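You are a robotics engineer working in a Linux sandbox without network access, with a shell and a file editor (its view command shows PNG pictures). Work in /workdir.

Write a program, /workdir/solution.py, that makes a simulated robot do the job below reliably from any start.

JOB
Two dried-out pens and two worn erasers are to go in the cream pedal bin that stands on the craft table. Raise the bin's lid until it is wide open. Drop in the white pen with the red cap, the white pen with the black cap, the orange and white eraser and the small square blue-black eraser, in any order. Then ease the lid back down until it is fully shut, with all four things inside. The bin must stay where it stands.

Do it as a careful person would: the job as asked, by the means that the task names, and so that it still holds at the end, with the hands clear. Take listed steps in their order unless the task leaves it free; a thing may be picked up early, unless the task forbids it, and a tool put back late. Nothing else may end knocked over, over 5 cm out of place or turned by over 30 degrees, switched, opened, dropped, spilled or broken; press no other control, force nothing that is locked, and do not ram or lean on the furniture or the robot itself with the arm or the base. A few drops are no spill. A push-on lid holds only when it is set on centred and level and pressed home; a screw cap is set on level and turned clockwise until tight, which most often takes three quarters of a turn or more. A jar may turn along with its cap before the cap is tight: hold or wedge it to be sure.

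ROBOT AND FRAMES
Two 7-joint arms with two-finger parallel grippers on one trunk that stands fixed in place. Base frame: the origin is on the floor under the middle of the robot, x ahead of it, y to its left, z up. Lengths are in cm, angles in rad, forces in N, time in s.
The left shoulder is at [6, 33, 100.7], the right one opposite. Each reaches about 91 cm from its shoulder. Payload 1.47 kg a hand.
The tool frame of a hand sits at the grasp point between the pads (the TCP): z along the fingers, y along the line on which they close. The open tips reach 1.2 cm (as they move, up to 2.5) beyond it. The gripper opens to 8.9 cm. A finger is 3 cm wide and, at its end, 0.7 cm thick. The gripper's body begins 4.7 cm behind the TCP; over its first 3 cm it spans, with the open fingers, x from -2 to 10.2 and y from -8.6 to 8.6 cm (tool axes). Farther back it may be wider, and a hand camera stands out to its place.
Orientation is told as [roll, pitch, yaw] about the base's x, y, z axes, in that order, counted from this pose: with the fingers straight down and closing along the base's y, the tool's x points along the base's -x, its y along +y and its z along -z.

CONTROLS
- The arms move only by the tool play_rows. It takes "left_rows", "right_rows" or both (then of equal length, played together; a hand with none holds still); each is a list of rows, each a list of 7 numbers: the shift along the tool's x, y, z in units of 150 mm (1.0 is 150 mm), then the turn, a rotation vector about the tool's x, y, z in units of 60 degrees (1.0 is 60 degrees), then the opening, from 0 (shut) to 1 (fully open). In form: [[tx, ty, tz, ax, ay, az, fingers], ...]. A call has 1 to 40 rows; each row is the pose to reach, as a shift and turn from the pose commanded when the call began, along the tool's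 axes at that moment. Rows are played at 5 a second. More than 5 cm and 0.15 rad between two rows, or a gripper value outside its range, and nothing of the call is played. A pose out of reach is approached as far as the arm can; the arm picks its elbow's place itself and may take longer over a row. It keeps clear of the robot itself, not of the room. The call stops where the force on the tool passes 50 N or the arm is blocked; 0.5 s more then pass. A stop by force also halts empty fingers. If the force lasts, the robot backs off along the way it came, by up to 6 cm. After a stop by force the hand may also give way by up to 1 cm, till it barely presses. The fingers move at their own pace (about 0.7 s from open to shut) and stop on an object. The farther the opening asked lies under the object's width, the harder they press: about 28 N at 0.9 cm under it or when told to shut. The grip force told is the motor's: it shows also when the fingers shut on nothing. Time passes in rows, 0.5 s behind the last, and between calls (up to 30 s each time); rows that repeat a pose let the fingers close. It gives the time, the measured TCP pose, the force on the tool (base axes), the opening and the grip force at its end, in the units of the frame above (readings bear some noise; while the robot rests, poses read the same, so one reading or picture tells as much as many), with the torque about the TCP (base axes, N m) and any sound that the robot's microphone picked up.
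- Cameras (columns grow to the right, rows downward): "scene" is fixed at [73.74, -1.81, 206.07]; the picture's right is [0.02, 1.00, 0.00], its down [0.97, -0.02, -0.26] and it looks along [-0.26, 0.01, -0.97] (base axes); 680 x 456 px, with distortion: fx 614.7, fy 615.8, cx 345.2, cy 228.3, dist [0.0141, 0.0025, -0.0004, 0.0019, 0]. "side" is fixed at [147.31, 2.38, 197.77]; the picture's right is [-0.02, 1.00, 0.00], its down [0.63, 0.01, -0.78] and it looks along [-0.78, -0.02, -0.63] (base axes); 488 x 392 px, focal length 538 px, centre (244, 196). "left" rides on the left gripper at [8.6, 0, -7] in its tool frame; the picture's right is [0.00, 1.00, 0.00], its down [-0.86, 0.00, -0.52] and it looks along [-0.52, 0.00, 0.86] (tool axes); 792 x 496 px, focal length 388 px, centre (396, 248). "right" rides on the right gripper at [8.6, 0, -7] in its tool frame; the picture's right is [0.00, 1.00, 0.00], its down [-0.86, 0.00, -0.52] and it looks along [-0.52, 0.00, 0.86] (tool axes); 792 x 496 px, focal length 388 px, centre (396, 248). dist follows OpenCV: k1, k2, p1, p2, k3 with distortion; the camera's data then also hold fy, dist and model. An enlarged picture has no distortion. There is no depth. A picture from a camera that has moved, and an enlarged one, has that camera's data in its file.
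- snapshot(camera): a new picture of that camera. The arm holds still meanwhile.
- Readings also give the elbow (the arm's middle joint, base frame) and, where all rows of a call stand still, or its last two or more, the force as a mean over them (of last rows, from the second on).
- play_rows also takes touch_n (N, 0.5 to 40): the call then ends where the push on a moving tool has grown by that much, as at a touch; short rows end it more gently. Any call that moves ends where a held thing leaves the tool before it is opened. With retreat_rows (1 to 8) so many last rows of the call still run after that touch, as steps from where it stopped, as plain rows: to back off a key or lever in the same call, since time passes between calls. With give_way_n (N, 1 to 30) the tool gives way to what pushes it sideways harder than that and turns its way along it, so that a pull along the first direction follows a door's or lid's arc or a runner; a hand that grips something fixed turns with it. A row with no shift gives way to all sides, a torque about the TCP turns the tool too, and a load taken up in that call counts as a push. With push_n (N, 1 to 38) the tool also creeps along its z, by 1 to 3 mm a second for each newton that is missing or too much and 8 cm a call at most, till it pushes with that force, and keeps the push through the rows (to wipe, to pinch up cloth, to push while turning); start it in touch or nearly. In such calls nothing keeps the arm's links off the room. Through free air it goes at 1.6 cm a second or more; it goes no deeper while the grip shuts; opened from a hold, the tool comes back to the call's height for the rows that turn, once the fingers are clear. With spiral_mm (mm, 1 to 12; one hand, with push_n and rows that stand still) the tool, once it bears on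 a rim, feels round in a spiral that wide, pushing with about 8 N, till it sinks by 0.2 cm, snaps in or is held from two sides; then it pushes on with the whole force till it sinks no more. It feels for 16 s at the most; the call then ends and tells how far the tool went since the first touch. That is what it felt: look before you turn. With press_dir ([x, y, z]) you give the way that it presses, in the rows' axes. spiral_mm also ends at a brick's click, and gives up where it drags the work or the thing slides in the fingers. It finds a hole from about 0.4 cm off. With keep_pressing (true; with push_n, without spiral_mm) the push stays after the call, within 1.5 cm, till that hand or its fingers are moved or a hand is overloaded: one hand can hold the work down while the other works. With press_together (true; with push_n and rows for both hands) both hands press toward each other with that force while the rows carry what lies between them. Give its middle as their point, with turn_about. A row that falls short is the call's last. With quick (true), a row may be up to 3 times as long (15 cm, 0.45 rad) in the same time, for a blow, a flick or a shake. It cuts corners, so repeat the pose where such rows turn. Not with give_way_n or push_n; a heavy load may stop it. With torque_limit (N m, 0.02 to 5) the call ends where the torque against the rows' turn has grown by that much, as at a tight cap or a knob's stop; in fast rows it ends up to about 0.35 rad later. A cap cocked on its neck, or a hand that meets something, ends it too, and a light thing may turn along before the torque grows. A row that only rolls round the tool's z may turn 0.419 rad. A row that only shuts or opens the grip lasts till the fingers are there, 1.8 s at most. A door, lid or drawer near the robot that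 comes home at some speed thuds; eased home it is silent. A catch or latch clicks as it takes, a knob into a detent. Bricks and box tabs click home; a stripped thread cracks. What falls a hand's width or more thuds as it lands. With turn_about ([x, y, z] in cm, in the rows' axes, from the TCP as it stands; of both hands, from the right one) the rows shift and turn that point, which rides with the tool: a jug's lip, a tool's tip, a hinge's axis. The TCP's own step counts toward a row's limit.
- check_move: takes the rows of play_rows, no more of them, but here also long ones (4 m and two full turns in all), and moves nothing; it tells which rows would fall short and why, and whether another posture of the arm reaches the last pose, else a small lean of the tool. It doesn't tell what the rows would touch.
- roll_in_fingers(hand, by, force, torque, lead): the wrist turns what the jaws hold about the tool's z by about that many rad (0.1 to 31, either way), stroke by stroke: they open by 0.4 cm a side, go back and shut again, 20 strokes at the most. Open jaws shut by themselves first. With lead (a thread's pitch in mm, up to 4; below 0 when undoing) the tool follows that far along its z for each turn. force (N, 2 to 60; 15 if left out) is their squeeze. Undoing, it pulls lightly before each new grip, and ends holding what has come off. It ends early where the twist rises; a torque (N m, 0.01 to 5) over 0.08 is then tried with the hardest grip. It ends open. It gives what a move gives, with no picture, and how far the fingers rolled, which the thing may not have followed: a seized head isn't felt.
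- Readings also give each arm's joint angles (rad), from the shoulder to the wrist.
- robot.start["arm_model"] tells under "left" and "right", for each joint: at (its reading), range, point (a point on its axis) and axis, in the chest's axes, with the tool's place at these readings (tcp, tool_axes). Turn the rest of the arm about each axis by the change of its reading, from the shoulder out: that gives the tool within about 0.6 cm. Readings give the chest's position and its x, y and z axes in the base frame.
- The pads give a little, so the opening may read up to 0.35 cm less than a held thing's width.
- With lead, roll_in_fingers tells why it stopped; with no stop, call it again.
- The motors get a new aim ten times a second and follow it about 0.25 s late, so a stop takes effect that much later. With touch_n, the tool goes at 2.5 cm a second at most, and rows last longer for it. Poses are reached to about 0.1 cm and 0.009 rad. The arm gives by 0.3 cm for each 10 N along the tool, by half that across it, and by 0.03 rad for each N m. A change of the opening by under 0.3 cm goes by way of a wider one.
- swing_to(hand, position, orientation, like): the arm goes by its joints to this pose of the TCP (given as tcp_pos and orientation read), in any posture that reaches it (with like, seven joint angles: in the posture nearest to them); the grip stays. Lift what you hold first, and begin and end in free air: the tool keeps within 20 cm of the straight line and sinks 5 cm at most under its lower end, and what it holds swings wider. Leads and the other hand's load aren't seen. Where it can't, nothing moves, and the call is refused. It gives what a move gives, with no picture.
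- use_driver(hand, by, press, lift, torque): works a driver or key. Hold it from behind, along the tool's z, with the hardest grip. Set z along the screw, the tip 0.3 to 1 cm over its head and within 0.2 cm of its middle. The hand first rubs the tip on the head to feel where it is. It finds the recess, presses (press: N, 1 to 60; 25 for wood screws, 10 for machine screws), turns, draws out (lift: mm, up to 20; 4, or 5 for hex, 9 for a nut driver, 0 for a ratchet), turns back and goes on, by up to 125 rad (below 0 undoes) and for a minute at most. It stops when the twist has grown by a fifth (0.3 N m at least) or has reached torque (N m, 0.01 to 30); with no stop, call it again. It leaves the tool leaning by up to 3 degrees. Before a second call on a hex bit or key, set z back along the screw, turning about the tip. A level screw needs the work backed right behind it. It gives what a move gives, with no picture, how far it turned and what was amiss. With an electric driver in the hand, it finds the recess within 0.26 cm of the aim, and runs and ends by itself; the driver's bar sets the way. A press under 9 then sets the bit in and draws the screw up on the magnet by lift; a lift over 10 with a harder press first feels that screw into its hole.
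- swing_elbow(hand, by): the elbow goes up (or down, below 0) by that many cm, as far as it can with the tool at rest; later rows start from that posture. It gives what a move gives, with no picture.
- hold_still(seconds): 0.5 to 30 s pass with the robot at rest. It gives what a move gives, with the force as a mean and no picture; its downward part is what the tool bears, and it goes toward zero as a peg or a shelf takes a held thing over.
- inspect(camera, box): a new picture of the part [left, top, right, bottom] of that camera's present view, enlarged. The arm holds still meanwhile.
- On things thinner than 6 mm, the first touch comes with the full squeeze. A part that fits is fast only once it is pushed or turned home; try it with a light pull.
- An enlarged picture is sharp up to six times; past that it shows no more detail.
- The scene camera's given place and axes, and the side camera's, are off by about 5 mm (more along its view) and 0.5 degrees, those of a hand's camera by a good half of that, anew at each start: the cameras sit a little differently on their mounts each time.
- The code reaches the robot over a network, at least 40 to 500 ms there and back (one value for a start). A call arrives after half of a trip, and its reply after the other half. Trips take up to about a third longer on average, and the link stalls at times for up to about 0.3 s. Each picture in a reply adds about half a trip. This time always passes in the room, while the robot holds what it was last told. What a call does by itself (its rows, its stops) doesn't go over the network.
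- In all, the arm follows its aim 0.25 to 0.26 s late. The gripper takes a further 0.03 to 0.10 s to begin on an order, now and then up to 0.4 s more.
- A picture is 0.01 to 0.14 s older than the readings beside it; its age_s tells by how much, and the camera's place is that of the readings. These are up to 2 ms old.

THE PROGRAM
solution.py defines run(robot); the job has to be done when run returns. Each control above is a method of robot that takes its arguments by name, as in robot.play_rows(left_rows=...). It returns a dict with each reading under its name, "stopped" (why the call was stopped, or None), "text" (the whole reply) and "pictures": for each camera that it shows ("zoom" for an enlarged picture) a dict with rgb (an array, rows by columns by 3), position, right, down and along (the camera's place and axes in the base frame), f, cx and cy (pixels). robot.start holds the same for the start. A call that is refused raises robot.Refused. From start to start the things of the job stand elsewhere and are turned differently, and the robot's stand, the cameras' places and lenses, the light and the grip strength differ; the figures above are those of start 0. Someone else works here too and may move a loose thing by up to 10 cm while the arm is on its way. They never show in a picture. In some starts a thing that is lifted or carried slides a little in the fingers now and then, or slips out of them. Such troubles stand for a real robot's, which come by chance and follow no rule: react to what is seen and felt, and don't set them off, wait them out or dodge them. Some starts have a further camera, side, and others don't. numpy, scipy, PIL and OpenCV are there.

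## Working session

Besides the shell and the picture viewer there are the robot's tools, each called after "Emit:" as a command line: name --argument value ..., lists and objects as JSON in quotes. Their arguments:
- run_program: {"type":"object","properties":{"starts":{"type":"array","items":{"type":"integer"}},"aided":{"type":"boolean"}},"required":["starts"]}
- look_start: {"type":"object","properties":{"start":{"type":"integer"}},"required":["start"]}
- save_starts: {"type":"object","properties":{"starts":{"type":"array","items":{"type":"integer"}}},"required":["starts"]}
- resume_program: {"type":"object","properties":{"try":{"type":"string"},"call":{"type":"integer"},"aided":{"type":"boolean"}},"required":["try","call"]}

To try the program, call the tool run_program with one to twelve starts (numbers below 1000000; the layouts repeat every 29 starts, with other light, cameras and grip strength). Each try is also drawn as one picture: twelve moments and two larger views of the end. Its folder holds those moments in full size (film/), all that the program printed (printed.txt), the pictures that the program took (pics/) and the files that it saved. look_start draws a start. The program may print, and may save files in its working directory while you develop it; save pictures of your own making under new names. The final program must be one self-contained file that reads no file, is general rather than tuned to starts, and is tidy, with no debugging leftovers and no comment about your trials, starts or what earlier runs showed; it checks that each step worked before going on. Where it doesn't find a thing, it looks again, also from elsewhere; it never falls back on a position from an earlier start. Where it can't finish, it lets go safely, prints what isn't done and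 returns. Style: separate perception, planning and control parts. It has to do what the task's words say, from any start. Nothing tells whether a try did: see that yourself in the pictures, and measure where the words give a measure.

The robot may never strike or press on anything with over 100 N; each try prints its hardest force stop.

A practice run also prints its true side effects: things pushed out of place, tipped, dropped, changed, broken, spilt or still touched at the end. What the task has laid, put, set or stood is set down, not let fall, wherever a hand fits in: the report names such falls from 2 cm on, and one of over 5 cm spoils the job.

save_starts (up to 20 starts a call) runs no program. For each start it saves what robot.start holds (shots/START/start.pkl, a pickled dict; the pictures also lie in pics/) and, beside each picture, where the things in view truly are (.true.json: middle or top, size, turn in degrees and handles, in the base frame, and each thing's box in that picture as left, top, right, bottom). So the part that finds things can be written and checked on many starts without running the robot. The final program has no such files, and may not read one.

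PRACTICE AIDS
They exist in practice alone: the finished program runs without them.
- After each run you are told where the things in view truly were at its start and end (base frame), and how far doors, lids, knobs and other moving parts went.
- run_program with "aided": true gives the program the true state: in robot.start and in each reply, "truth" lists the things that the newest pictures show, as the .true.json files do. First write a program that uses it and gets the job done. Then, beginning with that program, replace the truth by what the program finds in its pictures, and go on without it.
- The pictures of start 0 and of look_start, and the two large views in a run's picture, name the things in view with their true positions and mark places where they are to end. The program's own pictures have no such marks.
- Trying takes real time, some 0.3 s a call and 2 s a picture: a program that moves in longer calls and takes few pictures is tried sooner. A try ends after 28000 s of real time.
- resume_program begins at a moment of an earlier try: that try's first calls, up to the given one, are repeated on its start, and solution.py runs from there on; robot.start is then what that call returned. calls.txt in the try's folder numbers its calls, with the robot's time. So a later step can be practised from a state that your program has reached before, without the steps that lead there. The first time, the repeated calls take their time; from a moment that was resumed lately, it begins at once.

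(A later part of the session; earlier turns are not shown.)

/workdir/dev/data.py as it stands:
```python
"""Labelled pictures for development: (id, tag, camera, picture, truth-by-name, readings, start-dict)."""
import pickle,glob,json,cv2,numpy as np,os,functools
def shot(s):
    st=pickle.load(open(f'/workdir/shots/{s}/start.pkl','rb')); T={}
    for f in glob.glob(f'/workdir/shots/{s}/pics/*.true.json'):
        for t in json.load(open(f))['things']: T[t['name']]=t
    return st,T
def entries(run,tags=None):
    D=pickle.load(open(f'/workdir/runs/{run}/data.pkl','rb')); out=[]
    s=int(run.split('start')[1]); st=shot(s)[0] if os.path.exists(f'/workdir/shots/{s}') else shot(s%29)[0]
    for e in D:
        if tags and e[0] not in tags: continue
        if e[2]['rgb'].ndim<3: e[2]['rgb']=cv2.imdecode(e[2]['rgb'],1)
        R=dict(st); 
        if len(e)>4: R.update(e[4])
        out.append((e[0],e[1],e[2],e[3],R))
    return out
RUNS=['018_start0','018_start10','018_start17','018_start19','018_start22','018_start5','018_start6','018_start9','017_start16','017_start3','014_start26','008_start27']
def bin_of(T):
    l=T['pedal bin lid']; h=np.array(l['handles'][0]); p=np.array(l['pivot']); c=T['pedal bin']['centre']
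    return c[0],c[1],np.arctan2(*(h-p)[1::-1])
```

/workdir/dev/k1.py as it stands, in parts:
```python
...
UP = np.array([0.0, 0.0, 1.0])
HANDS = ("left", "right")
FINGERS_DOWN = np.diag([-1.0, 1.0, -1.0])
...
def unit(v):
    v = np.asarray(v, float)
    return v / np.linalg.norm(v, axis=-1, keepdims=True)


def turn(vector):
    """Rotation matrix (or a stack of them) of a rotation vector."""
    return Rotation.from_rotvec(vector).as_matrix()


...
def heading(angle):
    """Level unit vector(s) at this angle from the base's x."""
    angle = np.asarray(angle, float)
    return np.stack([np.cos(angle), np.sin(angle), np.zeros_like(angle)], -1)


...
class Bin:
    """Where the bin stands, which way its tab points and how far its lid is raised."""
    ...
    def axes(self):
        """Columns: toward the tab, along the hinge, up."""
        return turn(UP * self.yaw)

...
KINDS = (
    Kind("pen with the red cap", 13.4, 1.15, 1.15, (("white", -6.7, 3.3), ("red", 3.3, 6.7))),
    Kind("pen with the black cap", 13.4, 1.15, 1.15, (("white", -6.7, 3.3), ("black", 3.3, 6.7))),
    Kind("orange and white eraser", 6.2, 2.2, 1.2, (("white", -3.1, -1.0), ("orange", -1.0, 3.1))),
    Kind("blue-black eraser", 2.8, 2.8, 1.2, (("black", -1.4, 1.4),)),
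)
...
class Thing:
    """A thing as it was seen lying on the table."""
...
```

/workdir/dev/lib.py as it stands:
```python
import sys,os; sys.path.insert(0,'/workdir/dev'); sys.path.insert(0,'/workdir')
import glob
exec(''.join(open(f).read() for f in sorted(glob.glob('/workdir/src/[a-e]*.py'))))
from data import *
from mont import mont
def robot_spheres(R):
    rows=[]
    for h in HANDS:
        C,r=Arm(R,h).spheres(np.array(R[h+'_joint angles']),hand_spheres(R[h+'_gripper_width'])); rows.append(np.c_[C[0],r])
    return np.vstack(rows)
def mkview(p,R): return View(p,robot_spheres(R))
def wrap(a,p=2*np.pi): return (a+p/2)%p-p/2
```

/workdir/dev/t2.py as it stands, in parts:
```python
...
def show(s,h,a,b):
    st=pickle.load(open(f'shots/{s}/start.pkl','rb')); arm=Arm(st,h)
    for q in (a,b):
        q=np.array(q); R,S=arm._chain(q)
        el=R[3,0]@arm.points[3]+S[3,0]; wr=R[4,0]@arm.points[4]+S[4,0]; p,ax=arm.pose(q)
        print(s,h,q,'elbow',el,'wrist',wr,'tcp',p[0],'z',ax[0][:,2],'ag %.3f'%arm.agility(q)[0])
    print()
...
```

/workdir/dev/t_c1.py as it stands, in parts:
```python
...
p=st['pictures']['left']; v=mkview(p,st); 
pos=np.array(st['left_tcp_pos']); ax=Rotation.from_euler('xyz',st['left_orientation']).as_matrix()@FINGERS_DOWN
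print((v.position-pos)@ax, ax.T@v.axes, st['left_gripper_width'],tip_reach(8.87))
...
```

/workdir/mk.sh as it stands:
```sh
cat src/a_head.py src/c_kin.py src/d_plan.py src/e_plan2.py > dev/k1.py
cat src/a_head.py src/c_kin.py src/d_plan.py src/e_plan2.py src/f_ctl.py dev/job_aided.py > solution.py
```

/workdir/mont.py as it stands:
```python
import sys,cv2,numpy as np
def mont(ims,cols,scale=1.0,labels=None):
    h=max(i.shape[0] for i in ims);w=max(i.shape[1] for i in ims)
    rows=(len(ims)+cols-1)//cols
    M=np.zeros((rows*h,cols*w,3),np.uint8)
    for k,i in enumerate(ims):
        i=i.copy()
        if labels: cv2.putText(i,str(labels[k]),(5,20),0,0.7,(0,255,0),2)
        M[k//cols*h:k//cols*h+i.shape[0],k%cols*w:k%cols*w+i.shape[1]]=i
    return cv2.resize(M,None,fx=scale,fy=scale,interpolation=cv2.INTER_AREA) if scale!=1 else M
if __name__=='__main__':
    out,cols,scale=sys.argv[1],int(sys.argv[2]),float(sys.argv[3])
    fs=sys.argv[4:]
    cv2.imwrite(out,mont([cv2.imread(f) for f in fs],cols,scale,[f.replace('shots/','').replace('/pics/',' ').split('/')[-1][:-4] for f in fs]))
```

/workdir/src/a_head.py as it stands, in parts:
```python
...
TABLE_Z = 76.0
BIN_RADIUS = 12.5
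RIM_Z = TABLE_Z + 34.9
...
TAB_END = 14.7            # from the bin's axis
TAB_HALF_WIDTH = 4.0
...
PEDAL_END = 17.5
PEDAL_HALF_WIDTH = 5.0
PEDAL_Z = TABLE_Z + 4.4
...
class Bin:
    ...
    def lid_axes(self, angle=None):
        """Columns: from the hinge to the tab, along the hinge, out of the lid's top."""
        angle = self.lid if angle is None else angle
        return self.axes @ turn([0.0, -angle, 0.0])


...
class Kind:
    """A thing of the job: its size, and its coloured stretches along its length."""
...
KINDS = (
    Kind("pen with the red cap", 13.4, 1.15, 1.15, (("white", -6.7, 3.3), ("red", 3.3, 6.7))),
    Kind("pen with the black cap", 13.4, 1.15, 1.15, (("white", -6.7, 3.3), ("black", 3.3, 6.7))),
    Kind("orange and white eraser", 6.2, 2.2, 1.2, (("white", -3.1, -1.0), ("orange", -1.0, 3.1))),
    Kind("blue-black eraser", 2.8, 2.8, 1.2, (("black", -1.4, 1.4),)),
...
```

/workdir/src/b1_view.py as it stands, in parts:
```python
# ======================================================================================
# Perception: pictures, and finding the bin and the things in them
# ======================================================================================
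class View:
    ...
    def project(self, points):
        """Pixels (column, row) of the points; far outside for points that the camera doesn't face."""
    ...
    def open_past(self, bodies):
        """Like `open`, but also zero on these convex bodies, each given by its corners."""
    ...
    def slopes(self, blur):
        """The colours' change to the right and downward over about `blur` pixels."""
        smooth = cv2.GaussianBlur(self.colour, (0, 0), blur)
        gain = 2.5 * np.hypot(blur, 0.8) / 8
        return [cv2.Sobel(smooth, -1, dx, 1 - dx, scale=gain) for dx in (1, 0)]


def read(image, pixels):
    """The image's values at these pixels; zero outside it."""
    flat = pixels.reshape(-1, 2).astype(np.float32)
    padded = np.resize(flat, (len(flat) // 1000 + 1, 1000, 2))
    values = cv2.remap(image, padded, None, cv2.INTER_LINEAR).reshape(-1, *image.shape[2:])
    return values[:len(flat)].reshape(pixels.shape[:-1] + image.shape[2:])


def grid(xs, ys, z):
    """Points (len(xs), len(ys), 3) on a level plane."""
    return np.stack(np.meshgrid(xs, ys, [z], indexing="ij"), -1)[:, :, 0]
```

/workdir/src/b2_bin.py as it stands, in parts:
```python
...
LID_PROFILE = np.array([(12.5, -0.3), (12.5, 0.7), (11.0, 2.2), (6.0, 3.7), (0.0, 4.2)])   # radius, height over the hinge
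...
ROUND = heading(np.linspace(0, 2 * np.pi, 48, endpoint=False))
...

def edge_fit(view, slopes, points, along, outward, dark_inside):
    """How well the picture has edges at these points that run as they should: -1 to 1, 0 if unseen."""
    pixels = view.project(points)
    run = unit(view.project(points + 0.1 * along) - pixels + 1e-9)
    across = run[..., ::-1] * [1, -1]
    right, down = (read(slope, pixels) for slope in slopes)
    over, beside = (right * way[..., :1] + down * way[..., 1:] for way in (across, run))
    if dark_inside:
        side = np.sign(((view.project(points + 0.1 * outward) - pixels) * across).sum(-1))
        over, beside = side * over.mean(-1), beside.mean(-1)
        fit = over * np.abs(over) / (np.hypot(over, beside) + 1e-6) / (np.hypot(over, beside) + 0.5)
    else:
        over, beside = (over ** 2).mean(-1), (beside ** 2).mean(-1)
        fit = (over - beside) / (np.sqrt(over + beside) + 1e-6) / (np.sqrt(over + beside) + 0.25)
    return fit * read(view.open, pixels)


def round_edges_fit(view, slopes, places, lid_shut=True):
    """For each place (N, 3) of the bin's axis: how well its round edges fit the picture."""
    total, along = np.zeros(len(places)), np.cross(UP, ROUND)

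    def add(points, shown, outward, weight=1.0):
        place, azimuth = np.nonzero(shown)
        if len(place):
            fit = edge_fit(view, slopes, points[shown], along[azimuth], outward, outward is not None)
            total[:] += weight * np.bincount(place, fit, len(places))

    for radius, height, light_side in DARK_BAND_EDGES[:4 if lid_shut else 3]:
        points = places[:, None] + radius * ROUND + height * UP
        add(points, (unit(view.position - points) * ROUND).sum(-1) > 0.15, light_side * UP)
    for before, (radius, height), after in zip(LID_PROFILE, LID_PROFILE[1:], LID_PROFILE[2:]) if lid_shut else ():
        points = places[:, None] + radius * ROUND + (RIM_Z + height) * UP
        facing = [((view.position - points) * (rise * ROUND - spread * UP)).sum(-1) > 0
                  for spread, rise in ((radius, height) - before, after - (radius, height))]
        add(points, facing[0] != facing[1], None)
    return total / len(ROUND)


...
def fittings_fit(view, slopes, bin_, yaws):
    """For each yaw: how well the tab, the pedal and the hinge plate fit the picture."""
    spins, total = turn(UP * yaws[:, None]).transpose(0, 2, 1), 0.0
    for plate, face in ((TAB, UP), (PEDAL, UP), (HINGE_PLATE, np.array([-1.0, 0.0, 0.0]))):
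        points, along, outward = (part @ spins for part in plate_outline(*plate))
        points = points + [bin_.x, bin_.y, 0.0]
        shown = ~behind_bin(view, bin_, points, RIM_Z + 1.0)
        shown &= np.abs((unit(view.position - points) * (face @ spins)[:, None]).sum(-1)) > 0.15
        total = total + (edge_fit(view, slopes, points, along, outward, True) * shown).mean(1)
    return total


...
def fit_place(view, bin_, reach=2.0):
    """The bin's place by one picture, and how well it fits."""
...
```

View /workdir/view/m_a.png

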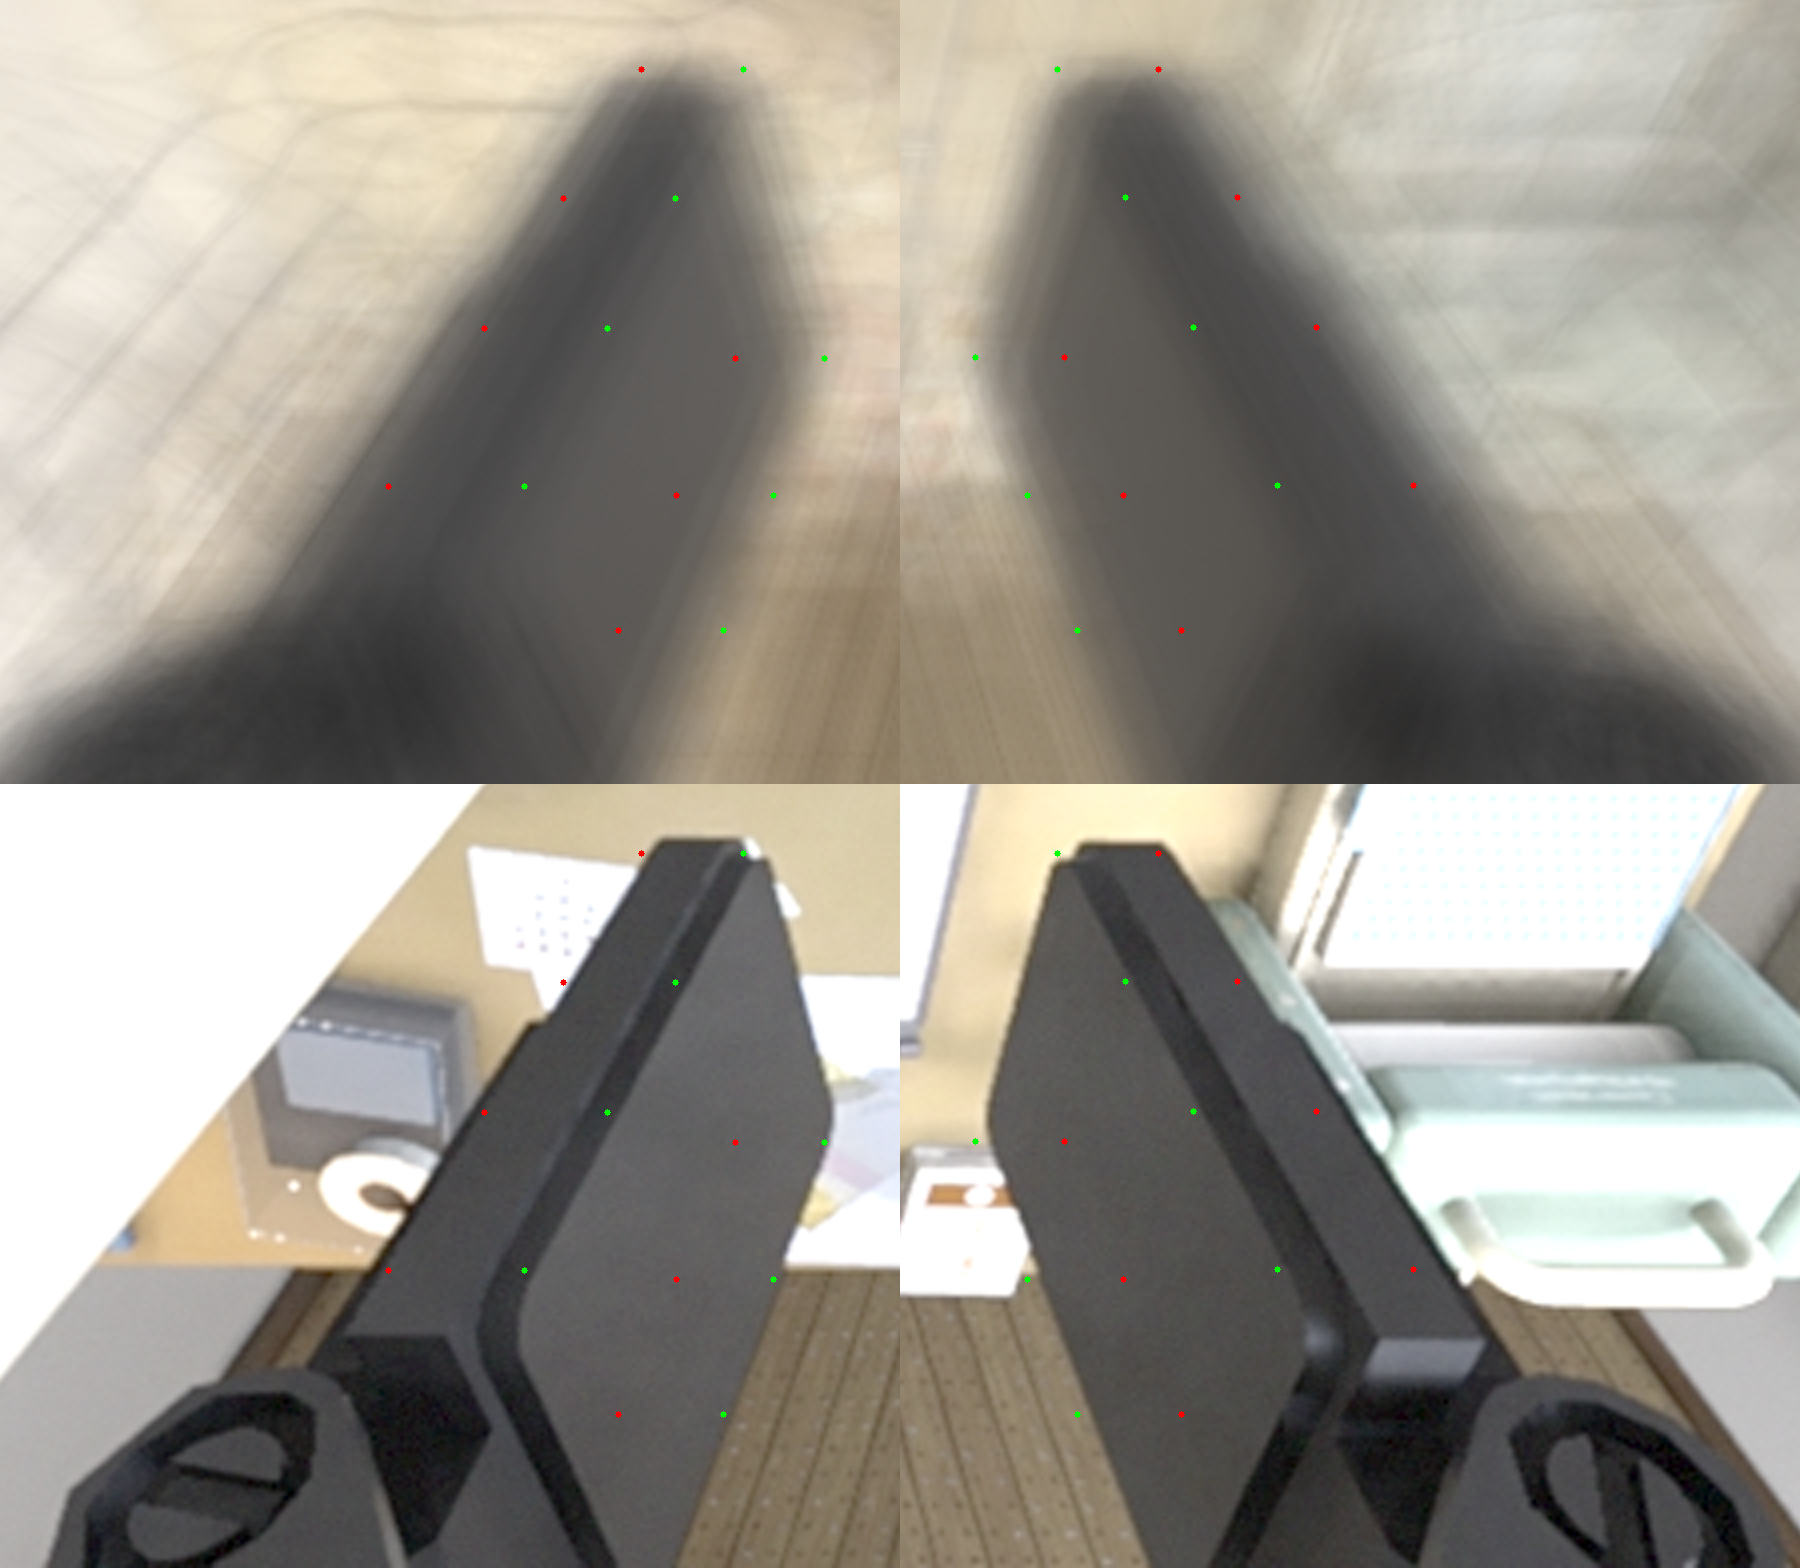

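```bash
cd /workdir && cat >> src/b1_view.py <<'EOF'


def edge_fit(view, slopes, points, along, outward=None):
    """How well the picture has edges at these points that run `along`: -1 to 1, and 0 where unseen.

    With `outward`, the picture also has to turn lighter that way."""
    pixels = view.project(points)
    run = unit(view.project(points + 0.1 * along) - pixels + 1e-9)
    across = run[..., ::-1] * [1, -1]
    right, down = (read(slope, pixels) for slope in slopes)
    over, beside = (right * way[..., :1] + down * way[..., 1:] for way in (across, run))
    if outward is None:
        over, beside = (over ** 2).mean(-1), (beside ** 2).mean(-1)
        size = np.sqrt(over + beside) + 1e-6
        return (over - beside) / size / (size + 0.25)
    side = np.sign(((view.project(points + 0.1 * outward) - pixels) * across).sum(-1))
    over, beside = side * over.mean(-1), beside.mean(-1)
    size = np.hypot(over, beside) + 1e-6
    return over * np.abs(over) / size / (size + 0.5)


# An open finger's outline as the hand's camera sees it: from, to and outward, in the tool's axes.
FINGER_OUTLINE = np.array([((1.5, 5.13, 1.1), (1.5, 5.13, 0.0), (0, 1, 0)),
                           ((1.5, 5.25, -0.4), (1.5, 5.25, -1.6), (0, 1, 0)),
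                           ((1.5, 4.7, 1.2), (1.5, 5.05, 1.2), (0, 0, 1)),
                           ((1.2, 4.435, 1.1), (-1.0, 4.435, 1.1), (0, 0, 1)),
                           ((-1.4, 4.435, 0.7), (-1.4, 4.435, -0.5), (-1, 0, 0))])


def camera_error(view, position, axes):
    """How far a hand's camera sits from its given place, in the tool's axes, as its open fingers show."""
    begin, end, outward = np.repeat(np.vstack([FINGER_OUTLINE, FINGER_OUTLINE * [1, -1, 1]]), 6, 0).transpose(1, 0, 2)
    points = begin + np.resize(np.linspace(0, 1, 6), (len(begin), 1)) * (end - begin)
    error = np.zeros(3)
    for step, count, blur in ((0.1, 9, 2.5), (0.025, 5, 1.0)):
        errors = error + step * np.array(list(product(range(-count, count + 1), repeat=3)))
        fit = edge_fit(view, view.slopes(blur), position + (points - errors[:, None]) @ axes.T,
                       unit(end - begin) @ axes.T, outward @ axes.T).mean(1)
        error = errors[fit.argmax()]
    return error, fit.max()
EOF
python3 - <<'EOF'
s=open('/workdir/src/b2_bin.py').read()
a=s.index('def edge_fit'); b=s.index('def round_edges_fit')
s=s[:a]+s[b:]
s=s.replace("fit = edge_fit(view, slopes, points[shown], along[azimuth], outward, outward is not None)\n            total[:] += weight * np.bincount(place, fit, len(places))",
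"fit = edge_fit(view, slopes, points[shown], along[azimuth], outward)\n            total[:] += np.bincount(place, fit * read(view.open, view.project(points[shown])), len(places))").replace(", weight=1.0","")
s=s.replace("total = total + (edge_fit(view, slopes, points, along, outward, True) * shown).mean(1)","fit = edge_fit(view, slopes, points, along, outward)\n        total = total + (fit * shown * read(view.open, view.project(points))).mean(1)")
open('/workdir/src/b2_bin.py','w').write(s)
EOF
cd dev; cat > t_c2.py <<'EOF'
from lib import *
import time
def tool(R,h): return np.array(R[h+'_tcp_pos']),Rotation.from_euler('xyz',R[h+'_orientation']).as_matrix()@FINGERS_DOWN
E=[];B=[];I=[]; t=time.time()
for s in range(40):
    st,T=shot(s)
    for h in HANDS:
        v=mkview(st['pictures'][h],st); pos,ax=tool(st,h); e,f=camera_error(v,pos,ax); E.append([*e,f]); x,y,yaw=bin_of(T)
        I.append((v,v.slopes(1.),pos,ax,e)); b,_=fit_place(v,Bin(x,y,0)); v2=mkview(st['pictures'][h],st); v2.position=v2.position+ax@e; b2,_=fit_place(v2,Bin(x,y,0)); B.append([b.x-x,b.y-y,b2.x-x,b2.y-y])
E=np.array(E);B=np.array(B); print(time.time()-t,E.mean(0),E.std(0),E.min(0),E.max(0)); print(B.mean(0),B.std(0),np.abs(B).max(0))
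for (a,b,o) in FINGER_OUTLINE:
    r=[]
    for d in np.arange(-.12,.13,.03):
        tot=0
        for v,sl,pos,ax,e in I:
            for m in([1,1,1],[1,-1,1]):
                P=(np.linspace(a,b,6)+d*o)*m; tot+=edge_fit(v,sl,pos+(P-e)@ax.T,ax@(unit(b-a)*m),ax@(o*m)).mean()
        r.append('%.2f:%.0f'%(d,tot))
    print(*r)
for r in RUNS:
    o=[]; st=shot(int(r.split('start')[1]))[0]
    for e in entries(r,['tab']):
        h=e[1]; err,_=camera_error(mkview(st['pictures'][h],st),*tool(st,h))
        v=mkview(e[2],e[4]); x,y,yaw=bin_of(e[3]); b2,f=fit_place(v,Bin(x,y,0)); v.position=v.position+tool(e[4],h)[1]@err; b3,f=fit_place(v,Bin(x,y,0))
        o.append('%5.2f %5.2f -> %5.2f %5.2f'%(b2.x-x,b2.y-y,b3.x-x,b3.y-y))
    print(r,' | '.join(o),err)
EOF
python3 t_c2.py
```

```text
20.267794609069824 [-0.081875    0.0015625   0.2346875   0.57156296] [0.21894545 0.19196125 0.29021796 0.05085844] [-0.525      -0.55       -0.275       0.37242378] [0.375      0.45       1.025      0.67550578]
[0.0085   0.08025  0.03025  0.071125] [0.31345693 0.32122801 0.24847019 0.24512749] [0.82 1.   0.68 0.93]
-0.12:4 -0.09:3 -0.06:12 -0.03:47 0.00:90 0.03:108 0.06:105 0.09:80 0.12:38
-0.12:-6 -0.09:-21 -0.06:-8 -0.03:60 0.00:101 0.03:97 0.06:70 0.09:29 0.12:5
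-0.12:74 -0.09:94 -0.06:105 -0.03:107 0.00:96 0.03:71 0.06:39 0.09:16 0.12:4
-0.12:4 -0.09:13 -0.06:32 -0.03:57 0.00:80 0.03:94 0.06:102 0.09:102 0.12:96
-0.12:29 -0.09:47 -0.06:65 -0.03:80 0.00:90 0.03:96 0.06:97 0.09:93 0.12:85
018_start0 -0.19  0.05 -> -0.12  0.00 | -0.37  0.12 -> -0.25 -0.06 [-0.3   -0.075  0.55 ]
018_start10 -0.06  0.00 ->  0.12 -0.12 | -0.06 -0.19 ->  0.18 -0.06 [-0.075  0.225  0.375]
018_start17  0.43  0.24 ->  0.00  0.00 | -0.07  0.06 ->  0.06  0.25 [-0.1  -0.25  0.6 ]
018_start19 -0.50  0.31 -> -0.31 -0.12 | -0.74  0.07 -> -0.07 -0.12 [0.15  0.3   0.025]
018_start22 -0.25  0.06 ->  0.13 -0.06 |  0.12 -0.37 ->  0.25 -0.06 [0.375 0.075 0.075]
018_start5  0.19  0.19 ->  0.19  0.19 | -0.19 -0.12 -> -0.06  0.06 [ 0.125 -0.05  -0.175]
018_start6 -0.13 -0.12 -> -0.06  0.12 |  0.00 -0.06 -> -0.06  0.00 [-0.275 -0.125  0.4  ]
018_start9  0.37 -0.19 ->  0.18 -0.19 [-0.275  0.075  0.275]
017_start16 -0.31  0.19 ->  0.19 -0.06 |  0.12  0.13 ->  0.06  0.06 [ 0.175  0.1   -0.25 ]
017_start3 -0.44 -0.25 -> -0.13 -0.19 | -0.31 -0.38 ->  0.00 -0.13 [-0.175 -0.3    0.125]
014_start26 -0.19  0.12 -> -0.19  0.00 | -0.25  0.18 -> -0.19  0.06 [-0.275 -0.125  0.475]
008_start27  0.19  0.62 ->  0.44  0.25 |  0.25  0.68 ->  0.50  0.44 [-0.15  0.1   0.45]
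```

```bash
cd /workdir && python3 - <<'EOF'
s=open('/workdir/src/b1_view.py').read()
a=s.index('FINGER_OUTLINE = '); b=s.index('def camera_error')
s=s[:a]+'''FINGER_OUTLINE = np.array([((1.5, 5.28, 1.05), (1.5, 5.28, 0.0), (0, 1, 0)),
                           ((1.5, 5.38, -0.4), (1.5, 5.38, -1.6), (0, 1, 0)),
                           ((1.5, 4.8, 1.1), (1.5, 5.2, 1.1), (0, 0, 1)),
                           ((1.2, 4.52, 1.1), (-1.0, 4.52, 1.1), (0, 0, 1)),
                           ((-1.44, 4.52, 0.7), (-1.44, 4.52, -0.5), (-1, 0, 0))])


'''+s[b:]
open('/workdir/src/b1_view.py','w').write(s)
EOF
cd dev; python3 t_c2.py
```

```text
19.44949722290039 [0.0840625  0.00125    0.00375    0.65993168] [0.22403417 0.19740108 0.30639282 0.03617122] [-0.375      -0.575      -0.525       0.55686657] [0.55       0.45       1.         0.73918962]
[ 0.0085    0.08025  -0.089375  0.014   ] [0.31345693 0.32122801 0.24573534 0.21396612] [0.82 1.   0.74 0.7 ]
-0.12:3 -0.09:11 -0.06:47 -0.03:89 0.00:110 0.03:107 0.06:84 0.09:44 0.12:10
-0.12:-3 -0.09:-12 -0.06:15 -0.03:76 0.00:99 0.03:90 0.06:61 0.09:24 0.12:4
-0.12:28 -0.09:57 -0.06:87 -0.03:106 0.00:113 0.03:108 0.06:90 0.09:61 0.12:30
-0.12:45 -0.09:72 -0.06:94 -0.03:106 0.00:110 0.03:107 0.06:96 0.09:78 0.12:54
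-0.12:41 -0.09:59 -0.06:76 -0.03:88 0.00:96 0.03:99 0.06:98 0.09:92 0.12:82
018_start0 -0.19  0.05 -> -0.13 -0.12 | -0.37  0.12 -> -0.19 -0.06 [-0.125 -0.075  0.325]
018_start10 -0.06  0.00 ->  0.19 -0.12 | -0.06 -0.19 ->  0.19 -0.06 [0.075 0.225 0.15 ]
018_start17  0.43  0.24 ->  0.06  0.19 | -0.07  0.06 ->  0.12  0.25 [ 0.075 -0.25   0.375]
018_start19 -0.50  0.31 -> -0.19 -0.18 | -0.74  0.07 -> -0.13 -0.18 [ 0.375  0.325 -0.35 ]
018_start22 -0.25  0.06 ->  0.25 -0.18 |  0.12 -0.37 ->  0.19  0.00 [ 0.55   0.075 -0.15 ]
018_start5  0.19  0.19 ->  0.12  0.18 | -0.19 -0.12 -> -0.13  0.00 [ 0.3   -0.05  -0.425]
018_start6 -0.13 -0.12 -> -0.06  0.06 |  0.00 -0.06 ->  0.00  0.00 [-0.1   -0.125  0.175]
018_start9  0.37 -0.19 ->  0.19 -0.19 [-0.1    0.075  0.05 ]
017_start16 -0.31  0.19 ->  0.19  0.00 |  0.12  0.13 ->  0.12  0.06 [ 0.35   0.1   -0.525]
017_start3 -0.44 -0.25 -> -0.13 -0.25 | -0.31 -0.38 ->  0.00 -0.13 [-0.025 -0.3   -0.1  ]
014_start26 -0.19  0.12 -> -0.25  0.06 | -0.25  0.18 -> -0.13  0.12 [-0.125 -0.125  0.25 ]
008_start27  0.19  0.62 ->  0.44  0.19 |  0.25  0.68 ->  0.44  0.50 [0.   0.1  0.25]
```

```bash
cd /workdir && sed -i 's/((1.5, 5.28, 1.05), (1.5, 5.28, 0.0)/((1.42, 5.28, 1.05), (1.42, 5.28, 0.0)/; s/((1.5, 5.38, -0.4), (1.5, 5.38, -1.6)/((1.42, 5.38, -0.4), (1.42, 5.38, -1.6)/; s/((1.5, 4.8, 1.1), (1.5, 5.2, 1.1)/((1.42, 4.8, 1.1), (1.42, 5.2, 1.1)/; s/((1.2, 4.52, 1.1), (-1.0, 4.52, 1.1)/((1.1, 4.52, 1.1), (-1.1, 4.52, 1.1)/; s/((-1.44, 4.52, 0.7), (-1.44, 4.52, -0.5)/((-1.53, 4.52, 0.7), (-1.53, 4.52, -0.5)/' src/b1_view.py && cd dev && cat >> lib.py <<'EOF'
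NAMES={'pen with the red cap':'red fine liner','pen with the black cap':'black fine liner','orange and white eraser':'eraser','blue-black eraser':'navy eraser block'}
def true_thing(k,T):
    t=T.get(NAMES[k.name])
    if t is None or t['centre'][2]>77.2 or np.hypot(*(np.array(t['centre'])-T['pedal bin']['centre'])[:2])<12: return None
    if k.is_pen:
        cap=T.get(NAMES[k.name]+' cap'); c=np.array(t['centre'])
        yaw=np.pi/2 if cap is None else np.arctan2(*(np.array(cap['centre'])-c)[1::-1])
        return Thing(k,*(c+.35*heading(yaw))[:2],yaw)
    return Thing(k,*t['centre'][:2],np.radians(t['yaw']))
def tool(R,h): return np.array(R[h+'_tcp_pos']),Rotation.from_euler('xyz',R[h+'_orientation']).as_matrix()@FINGERS_DOWN
@functools.lru_cache(None)
def cam_err(s,h):
    st=shot(s)[0]; return camera_error(mkview(st['pictures'][h],st),*tool(st,h))[0]
def calview(s,c,p,R):
    v=mkview(p,R)
    if c in HANDS: v.position=v.position+tool(R,c)[1]@cam_err(s,c)
    return v
def show(col): return (np.exp(col)-4).clip(0,255).astype(np.uint8)[:,:,::-1]
EOF
cat > t_t1.py <<'EOF'
from lib import *
rows=[]
for r in RUNS[:11]:
    s=int(r.split('start')[1]); D=entries(r,['entry','look']); row=[]
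    for k in KINDS:
        for tag in('entry','look'):
            best=None
            for e in D:
                t=true_thing(k,e[3])
                if e[0]==tag and t:
                    d=np.linalg.norm(tool(e[4],e[1])[0]-t.middle)
                    if best is None or d<best[0]: best=(d,e,t)
            W=8 if k.is_pen else 4.5
            if best is None or best[0]>26: row.append(np.zeros((int(2*4*16),int(2*W*16),3),np.uint8)); continue
            _,e,t=best; v=calview(s,e[1],e[2],e[4])
            G=grid(np.arange(-W,W,1/16),np.arange(-4,4,1/16),0).transpose(1,0,2)@turn(UP*t.yaw).T+t.middle+UP*(0.1 if k.is_pen else .6)
            im=show(read(v.colour,v.project(G))).copy(); c=np.array([W*16,64])
            cv2.rectangle(im,tuple((c-[k.length*8,k.width*8]).astype(int)),tuple((c+[k.length*8,k.width*8]).astype(int)),(0,255,0),1); row.append(im)
    rows.append(np.hstack(row))
cv2.imwrite('../view/m_a.png',np.vstack(rows))
EOF
python3 t_t1.py
```

```text
(no output)
```

View /workdir/view/m_a.png

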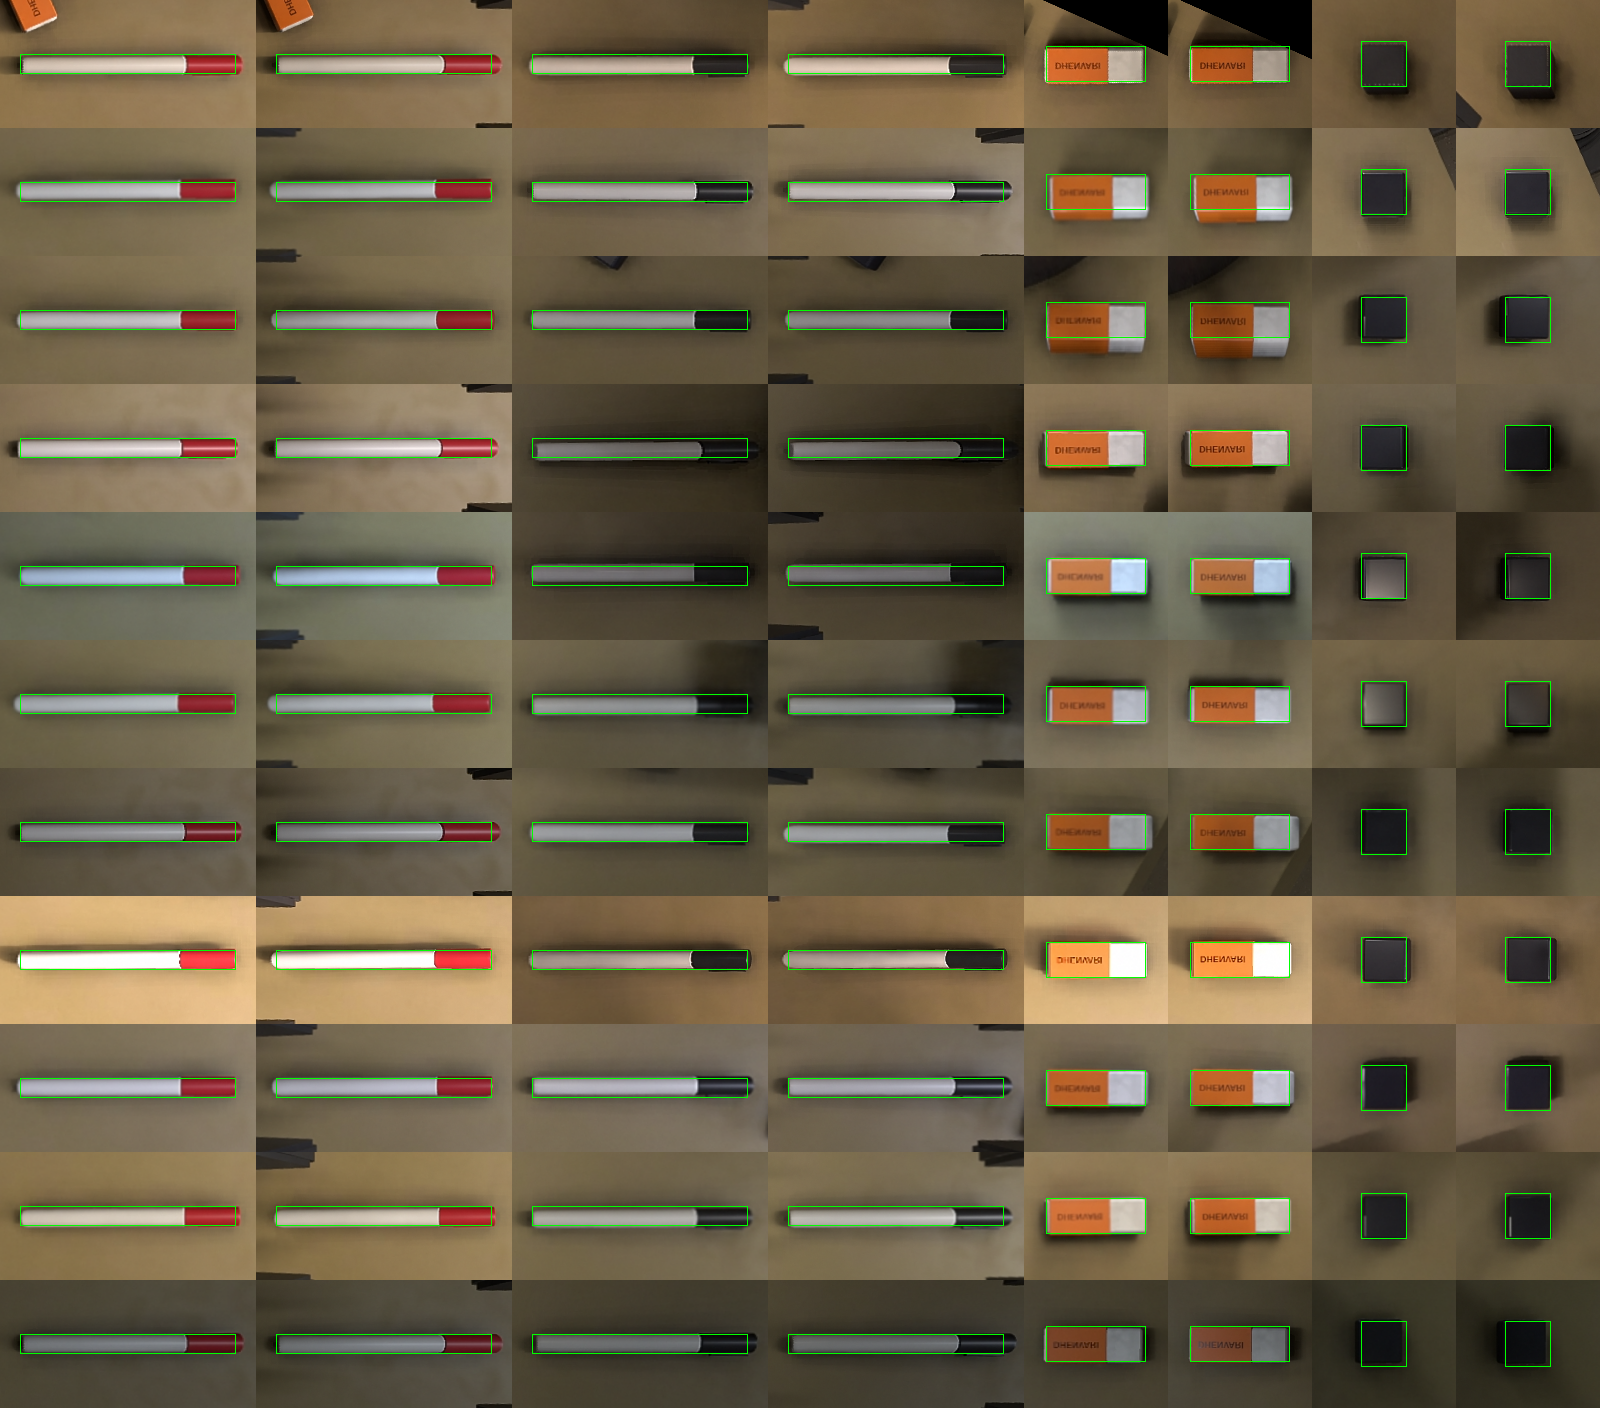

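```bash
cd /workdir && python3 - <<'EOF'
s=open('src/a_head.py').read()
s=s.replace('''    Kind("pen with the red cap", 13.4, 1.15, 1.15, (("white", -6.7, 3.3), ("red", 3.3, 6.7))),
    Kind("pen with the black cap", 13.4, 1.15, 1.15, (("white", -6.7, 3.3), ("black", 3.3, 6.7))),
    Kind("orange and white eraser", 6.2, 2.2, 1.2, (("white", -3.1, -1.0), ("orange", -1.0, 3.1))),''','''    Kind("pen with the red cap", 13.6, 1.15, 1.15, (("white", -6.8, 3.4), ("red", 3.4, 6.8))),
    Kind("pen with the black cap", 13.6, 1.15, 1.15, (("white", -6.8, 3.4), ("black", 3.4, 6.8))),
    Kind("orange and white eraser", 6.2, 2.2, 1.2, (("orange", -3.1, 0.8), ("white", 0.8, 3.1))),''')
open('src/a_head.py','w').write(s)
s=open('src/b2_bin.py').read()
s+='''

def bin_bodies(bin_):
    """The bin as convex bodies, each given by its corners."""
    wall = bin_.foot + np.vstack([(BIN_RADIUS + 0.3) * ROUND + height * UP for height in (0, RIM_Z - TABLE_Z)])
    lid = np.vstack([(radius + 0.4) * ROUND + height * UP for radius, height in LID_PROFILE])
    tab = np.array(list(product((BIN_RADIUS - 1, TAB_END + 0.3), (-TAB_HALF_WIDTH, TAB_HALF_WIDTH), (-0.3, 0.7))))
    pedal = np.array(list(product((BIN_RADIUS - 1, PEDAL_END + 0.4), (-PEDAL_HALF_WIDTH - 0.2, PEDAL_HALF_WIDTH + 0.2),
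                                  (1.0, PEDAL_Z - TABLE_Z + 0.2))))
    on_lid = [bin_.hinge + (part + [BIN_RADIUS, 0, 0]) @ bin_.lid_axes().T for part in (lid, tab)]
    return [wall, bin_.foot + pedal @ bin_.axes.T, *on_lid]
'''
open('src/b2_bin.py','w').write(s)
EOF
cd dev && cat >> lib.py <<'EOF'
def all_views(tags=('start','tile','entry','look','after','tab'),starts=range(40),runs=RUNS):
    """yields id, tag, camera, view, truth, bin"""
    if 'start' in tags:
        for s in starts:
            st,T=shot(s)
            for c in st['pictures']: yield f's{s}','start',c,calview(s,c,st['pictures'][c],st),T,Bin(*bin_of(T))
    for r in runs:
        s=int(r.split('start')[1])
        for e in entries(r,[t for t in tags if t!='start'] or ['none']):
            yield r,e[0],e[1],calview(s,e[1],e[2],e[4]),e[3],Bin(*bin_of(e[3]),np.radians(e[3]['pedal bin lid']['now']))
EOF
cat > t_t2.py <<'EOF'
from lib import *
import collections
S=collections.defaultdict(list); TB=[]
M=np.array([[1/3,1/3,1/3],[1,-1,0],[0,-1,1]]).T
for id,tag,c,v,T,b in all_views():
    op=v.open_past(bin_bodies(b))
    for k in KINDS:
        t=true_thing(k,T)
        if not t: continue
        if c not in HANDS:  # align
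            pass
        best=None; Rz=turn(UP*t.yaw).T
        for dx,dy in product(*([np.arange(-1.5,1.6,.25)]*2 if c not in HANDS else [np.arange(-.5,.6,.25)]*2)):
            o=t.middle+[dx,dy,.1 if k.is_pen else .6]
            ring=np.r_[grid(np.linspace(-k.length/2,k.length/2,9),[-k.width/2-1.5,k.width/2+1.5],0).reshape(-1,3),grid([-k.length/2-1.5,k.length/2+1.5],[-.4,0,.4],0).reshape(-1,3)]
            parts=[grid(np.linspace(a+.4,z-.4,7),np.linspace(-1,1,3)*(k.width/2-.35),0).reshape(-1,3) for _,a,z in k.parts]
            px=v.project(np.vstack([ring]+parts)@Rz+o)
            if read(op,px).min()<.99: continue
            col=read(v.colour,px)@M; bg=np.median(col[:len(ring)],0); d=(col[len(ring):]-bg).reshape(len(parts),-1,3).mean(1)
            q=sum({'white':x[2]+.5*x[0],'red':x[1],'orange':x[1],'black':x[2]-x[0]*.5}[p[0]] for p,x in zip(k.parts,d))
            if best is None or q>best[0]: best=(q,d,bg,dx,dy)
        if best and max(abs(best[3]),abs(best[4]))<1.4 and best[0]>.15:
            TB.append(best[2])
            for p,x in zip(k.parts,best[1]): S[k.name[-9:],p[0],'near' if tag in('entry','look') else 'far'].append(x)
for key,x in sorted(S.items()):
    x=np.array(x); print(key,len(x),*['%s '%n+' '.join('%5.2f'%a for a in np.percentile(x[:,i],[1,10,50,90,99]))+' |' for i,n in enumerate('luv')])
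print('table',np.percentile(TB,[0,1,10,50,90,99,100],axis=0).round(2).T)
EOF
python3 t_t2.py
```

```text
('black cap', 'black', 'far') 117 l -1.68 -1.18 -0.94 -0.56  0.01 | u -0.12 -0.10 -0.07 -0.02  0.08 | v  0.01  0.17  0.27  0.33  0.37 |
('black cap', 'black', 'near') 20 l -1.14 -1.01 -0.86 -0.65 -0.52 | u -0.13 -0.11 -0.10 -0.06 -0.06 | v  0.18  0.22  0.30  0.35  0.39 |
('black cap', 'white', 'far') 117 l  0.01  0.37  0.58  0.64  0.70 | u -0.12 -0.11 -0.10 -0.08 -0.01 | v  0.10  0.22  0.27  0.30  0.34 |
('black cap', 'white', 'near') 20 l  0.10  0.20  0.55  0.62  0.64 | u -0.13 -0.12 -0.10 -0.08 -0.06 | v  0.15  0.19  0.24  0.31  0.31 |
('ck eraser', 'black', 'far') 136 l -1.42 -1.06 -0.77 -0.32 -0.03 | u -0.11 -0.09 -0.06  0.01  0.08 | v  0.05  0.15  0.30  0.39  0.49 |
('ck eraser', 'black', 'near') 34 l -1.33 -1.04 -0.84 -0.47 -0.13 | u -0.11 -0.10 -0.08 -0.05 -0.03 | v  0.19  0.23  0.37  0.47  0.51 |
('e red cap', 'red', 'far') 132 l -1.17 -0.53 -0.33 -0.16 -0.05 | u  0.34  0.59  0.90  1.17  1.27 | v -0.02  0.21  0.31  0.44  0.48 |
('e red cap', 'red', 'near') 24 l -0.53 -0.46 -0.37 -0.31 -0.22 | u  0.83  0.89  1.05  1.18  1.25 | v  0.32  0.33  0.42  0.47  0.50 |
('e red cap', 'white', 'far') 132 l -0.05  0.38  0.52  0.61  0.67 | u -0.12 -0.11 -0.09 -0.07  0.05 | v  0.14  0.19  0.25  0.30  0.33 |
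('e red cap', 'white', 'near') 24 l  0.10  0.33  0.51  0.57  0.59 | u -0.18 -0.12 -0.11 -0.09 -0.06 | v  0.21  0.23  0.29  0.31  0.34 |
('te eraser', 'orange', 'far') 133 l -0.40 -0.08  0.02  0.21  0.37 | u  0.12  0.24  0.43  0.52  0.63 | v -0.66 -0.58 -0.28  0.00  0.06 |
('te eraser', 'orange', 'near') 26 l -0.29 -0.19 -0.09 -0.02  0.26 | u  0.14  0.40  0.50  0.52  0.57 | v -0.77 -0.64 -0.53 -0.32  0.01 |
('te eraser', 'white', 'far') 133 l  0.13  0.44  0.64  0.76  0.84 | u -0.16 -0.12 -0.10 -0.06  0.04 | v  0.08  0.17  0.25  0.31  0.33 |
('te eraser', 'white', 'near') 26 l  0.36  0.53  0.62  0.71  0.76 | u -0.19 -0.13 -0.12 -0.11 -0.06 | v  0.13  0.26  0.29  0.33  0.34 |
table [[ 3.66  3.79  4.06  4.46  4.8   5.07  5.16]
 [-0.01 -0.    0.07  0.12  0.18  0.22  0.23]
 [-0.47 -0.42 -0.36 -0.28 -0.2  -0.13 -0.04]]
```

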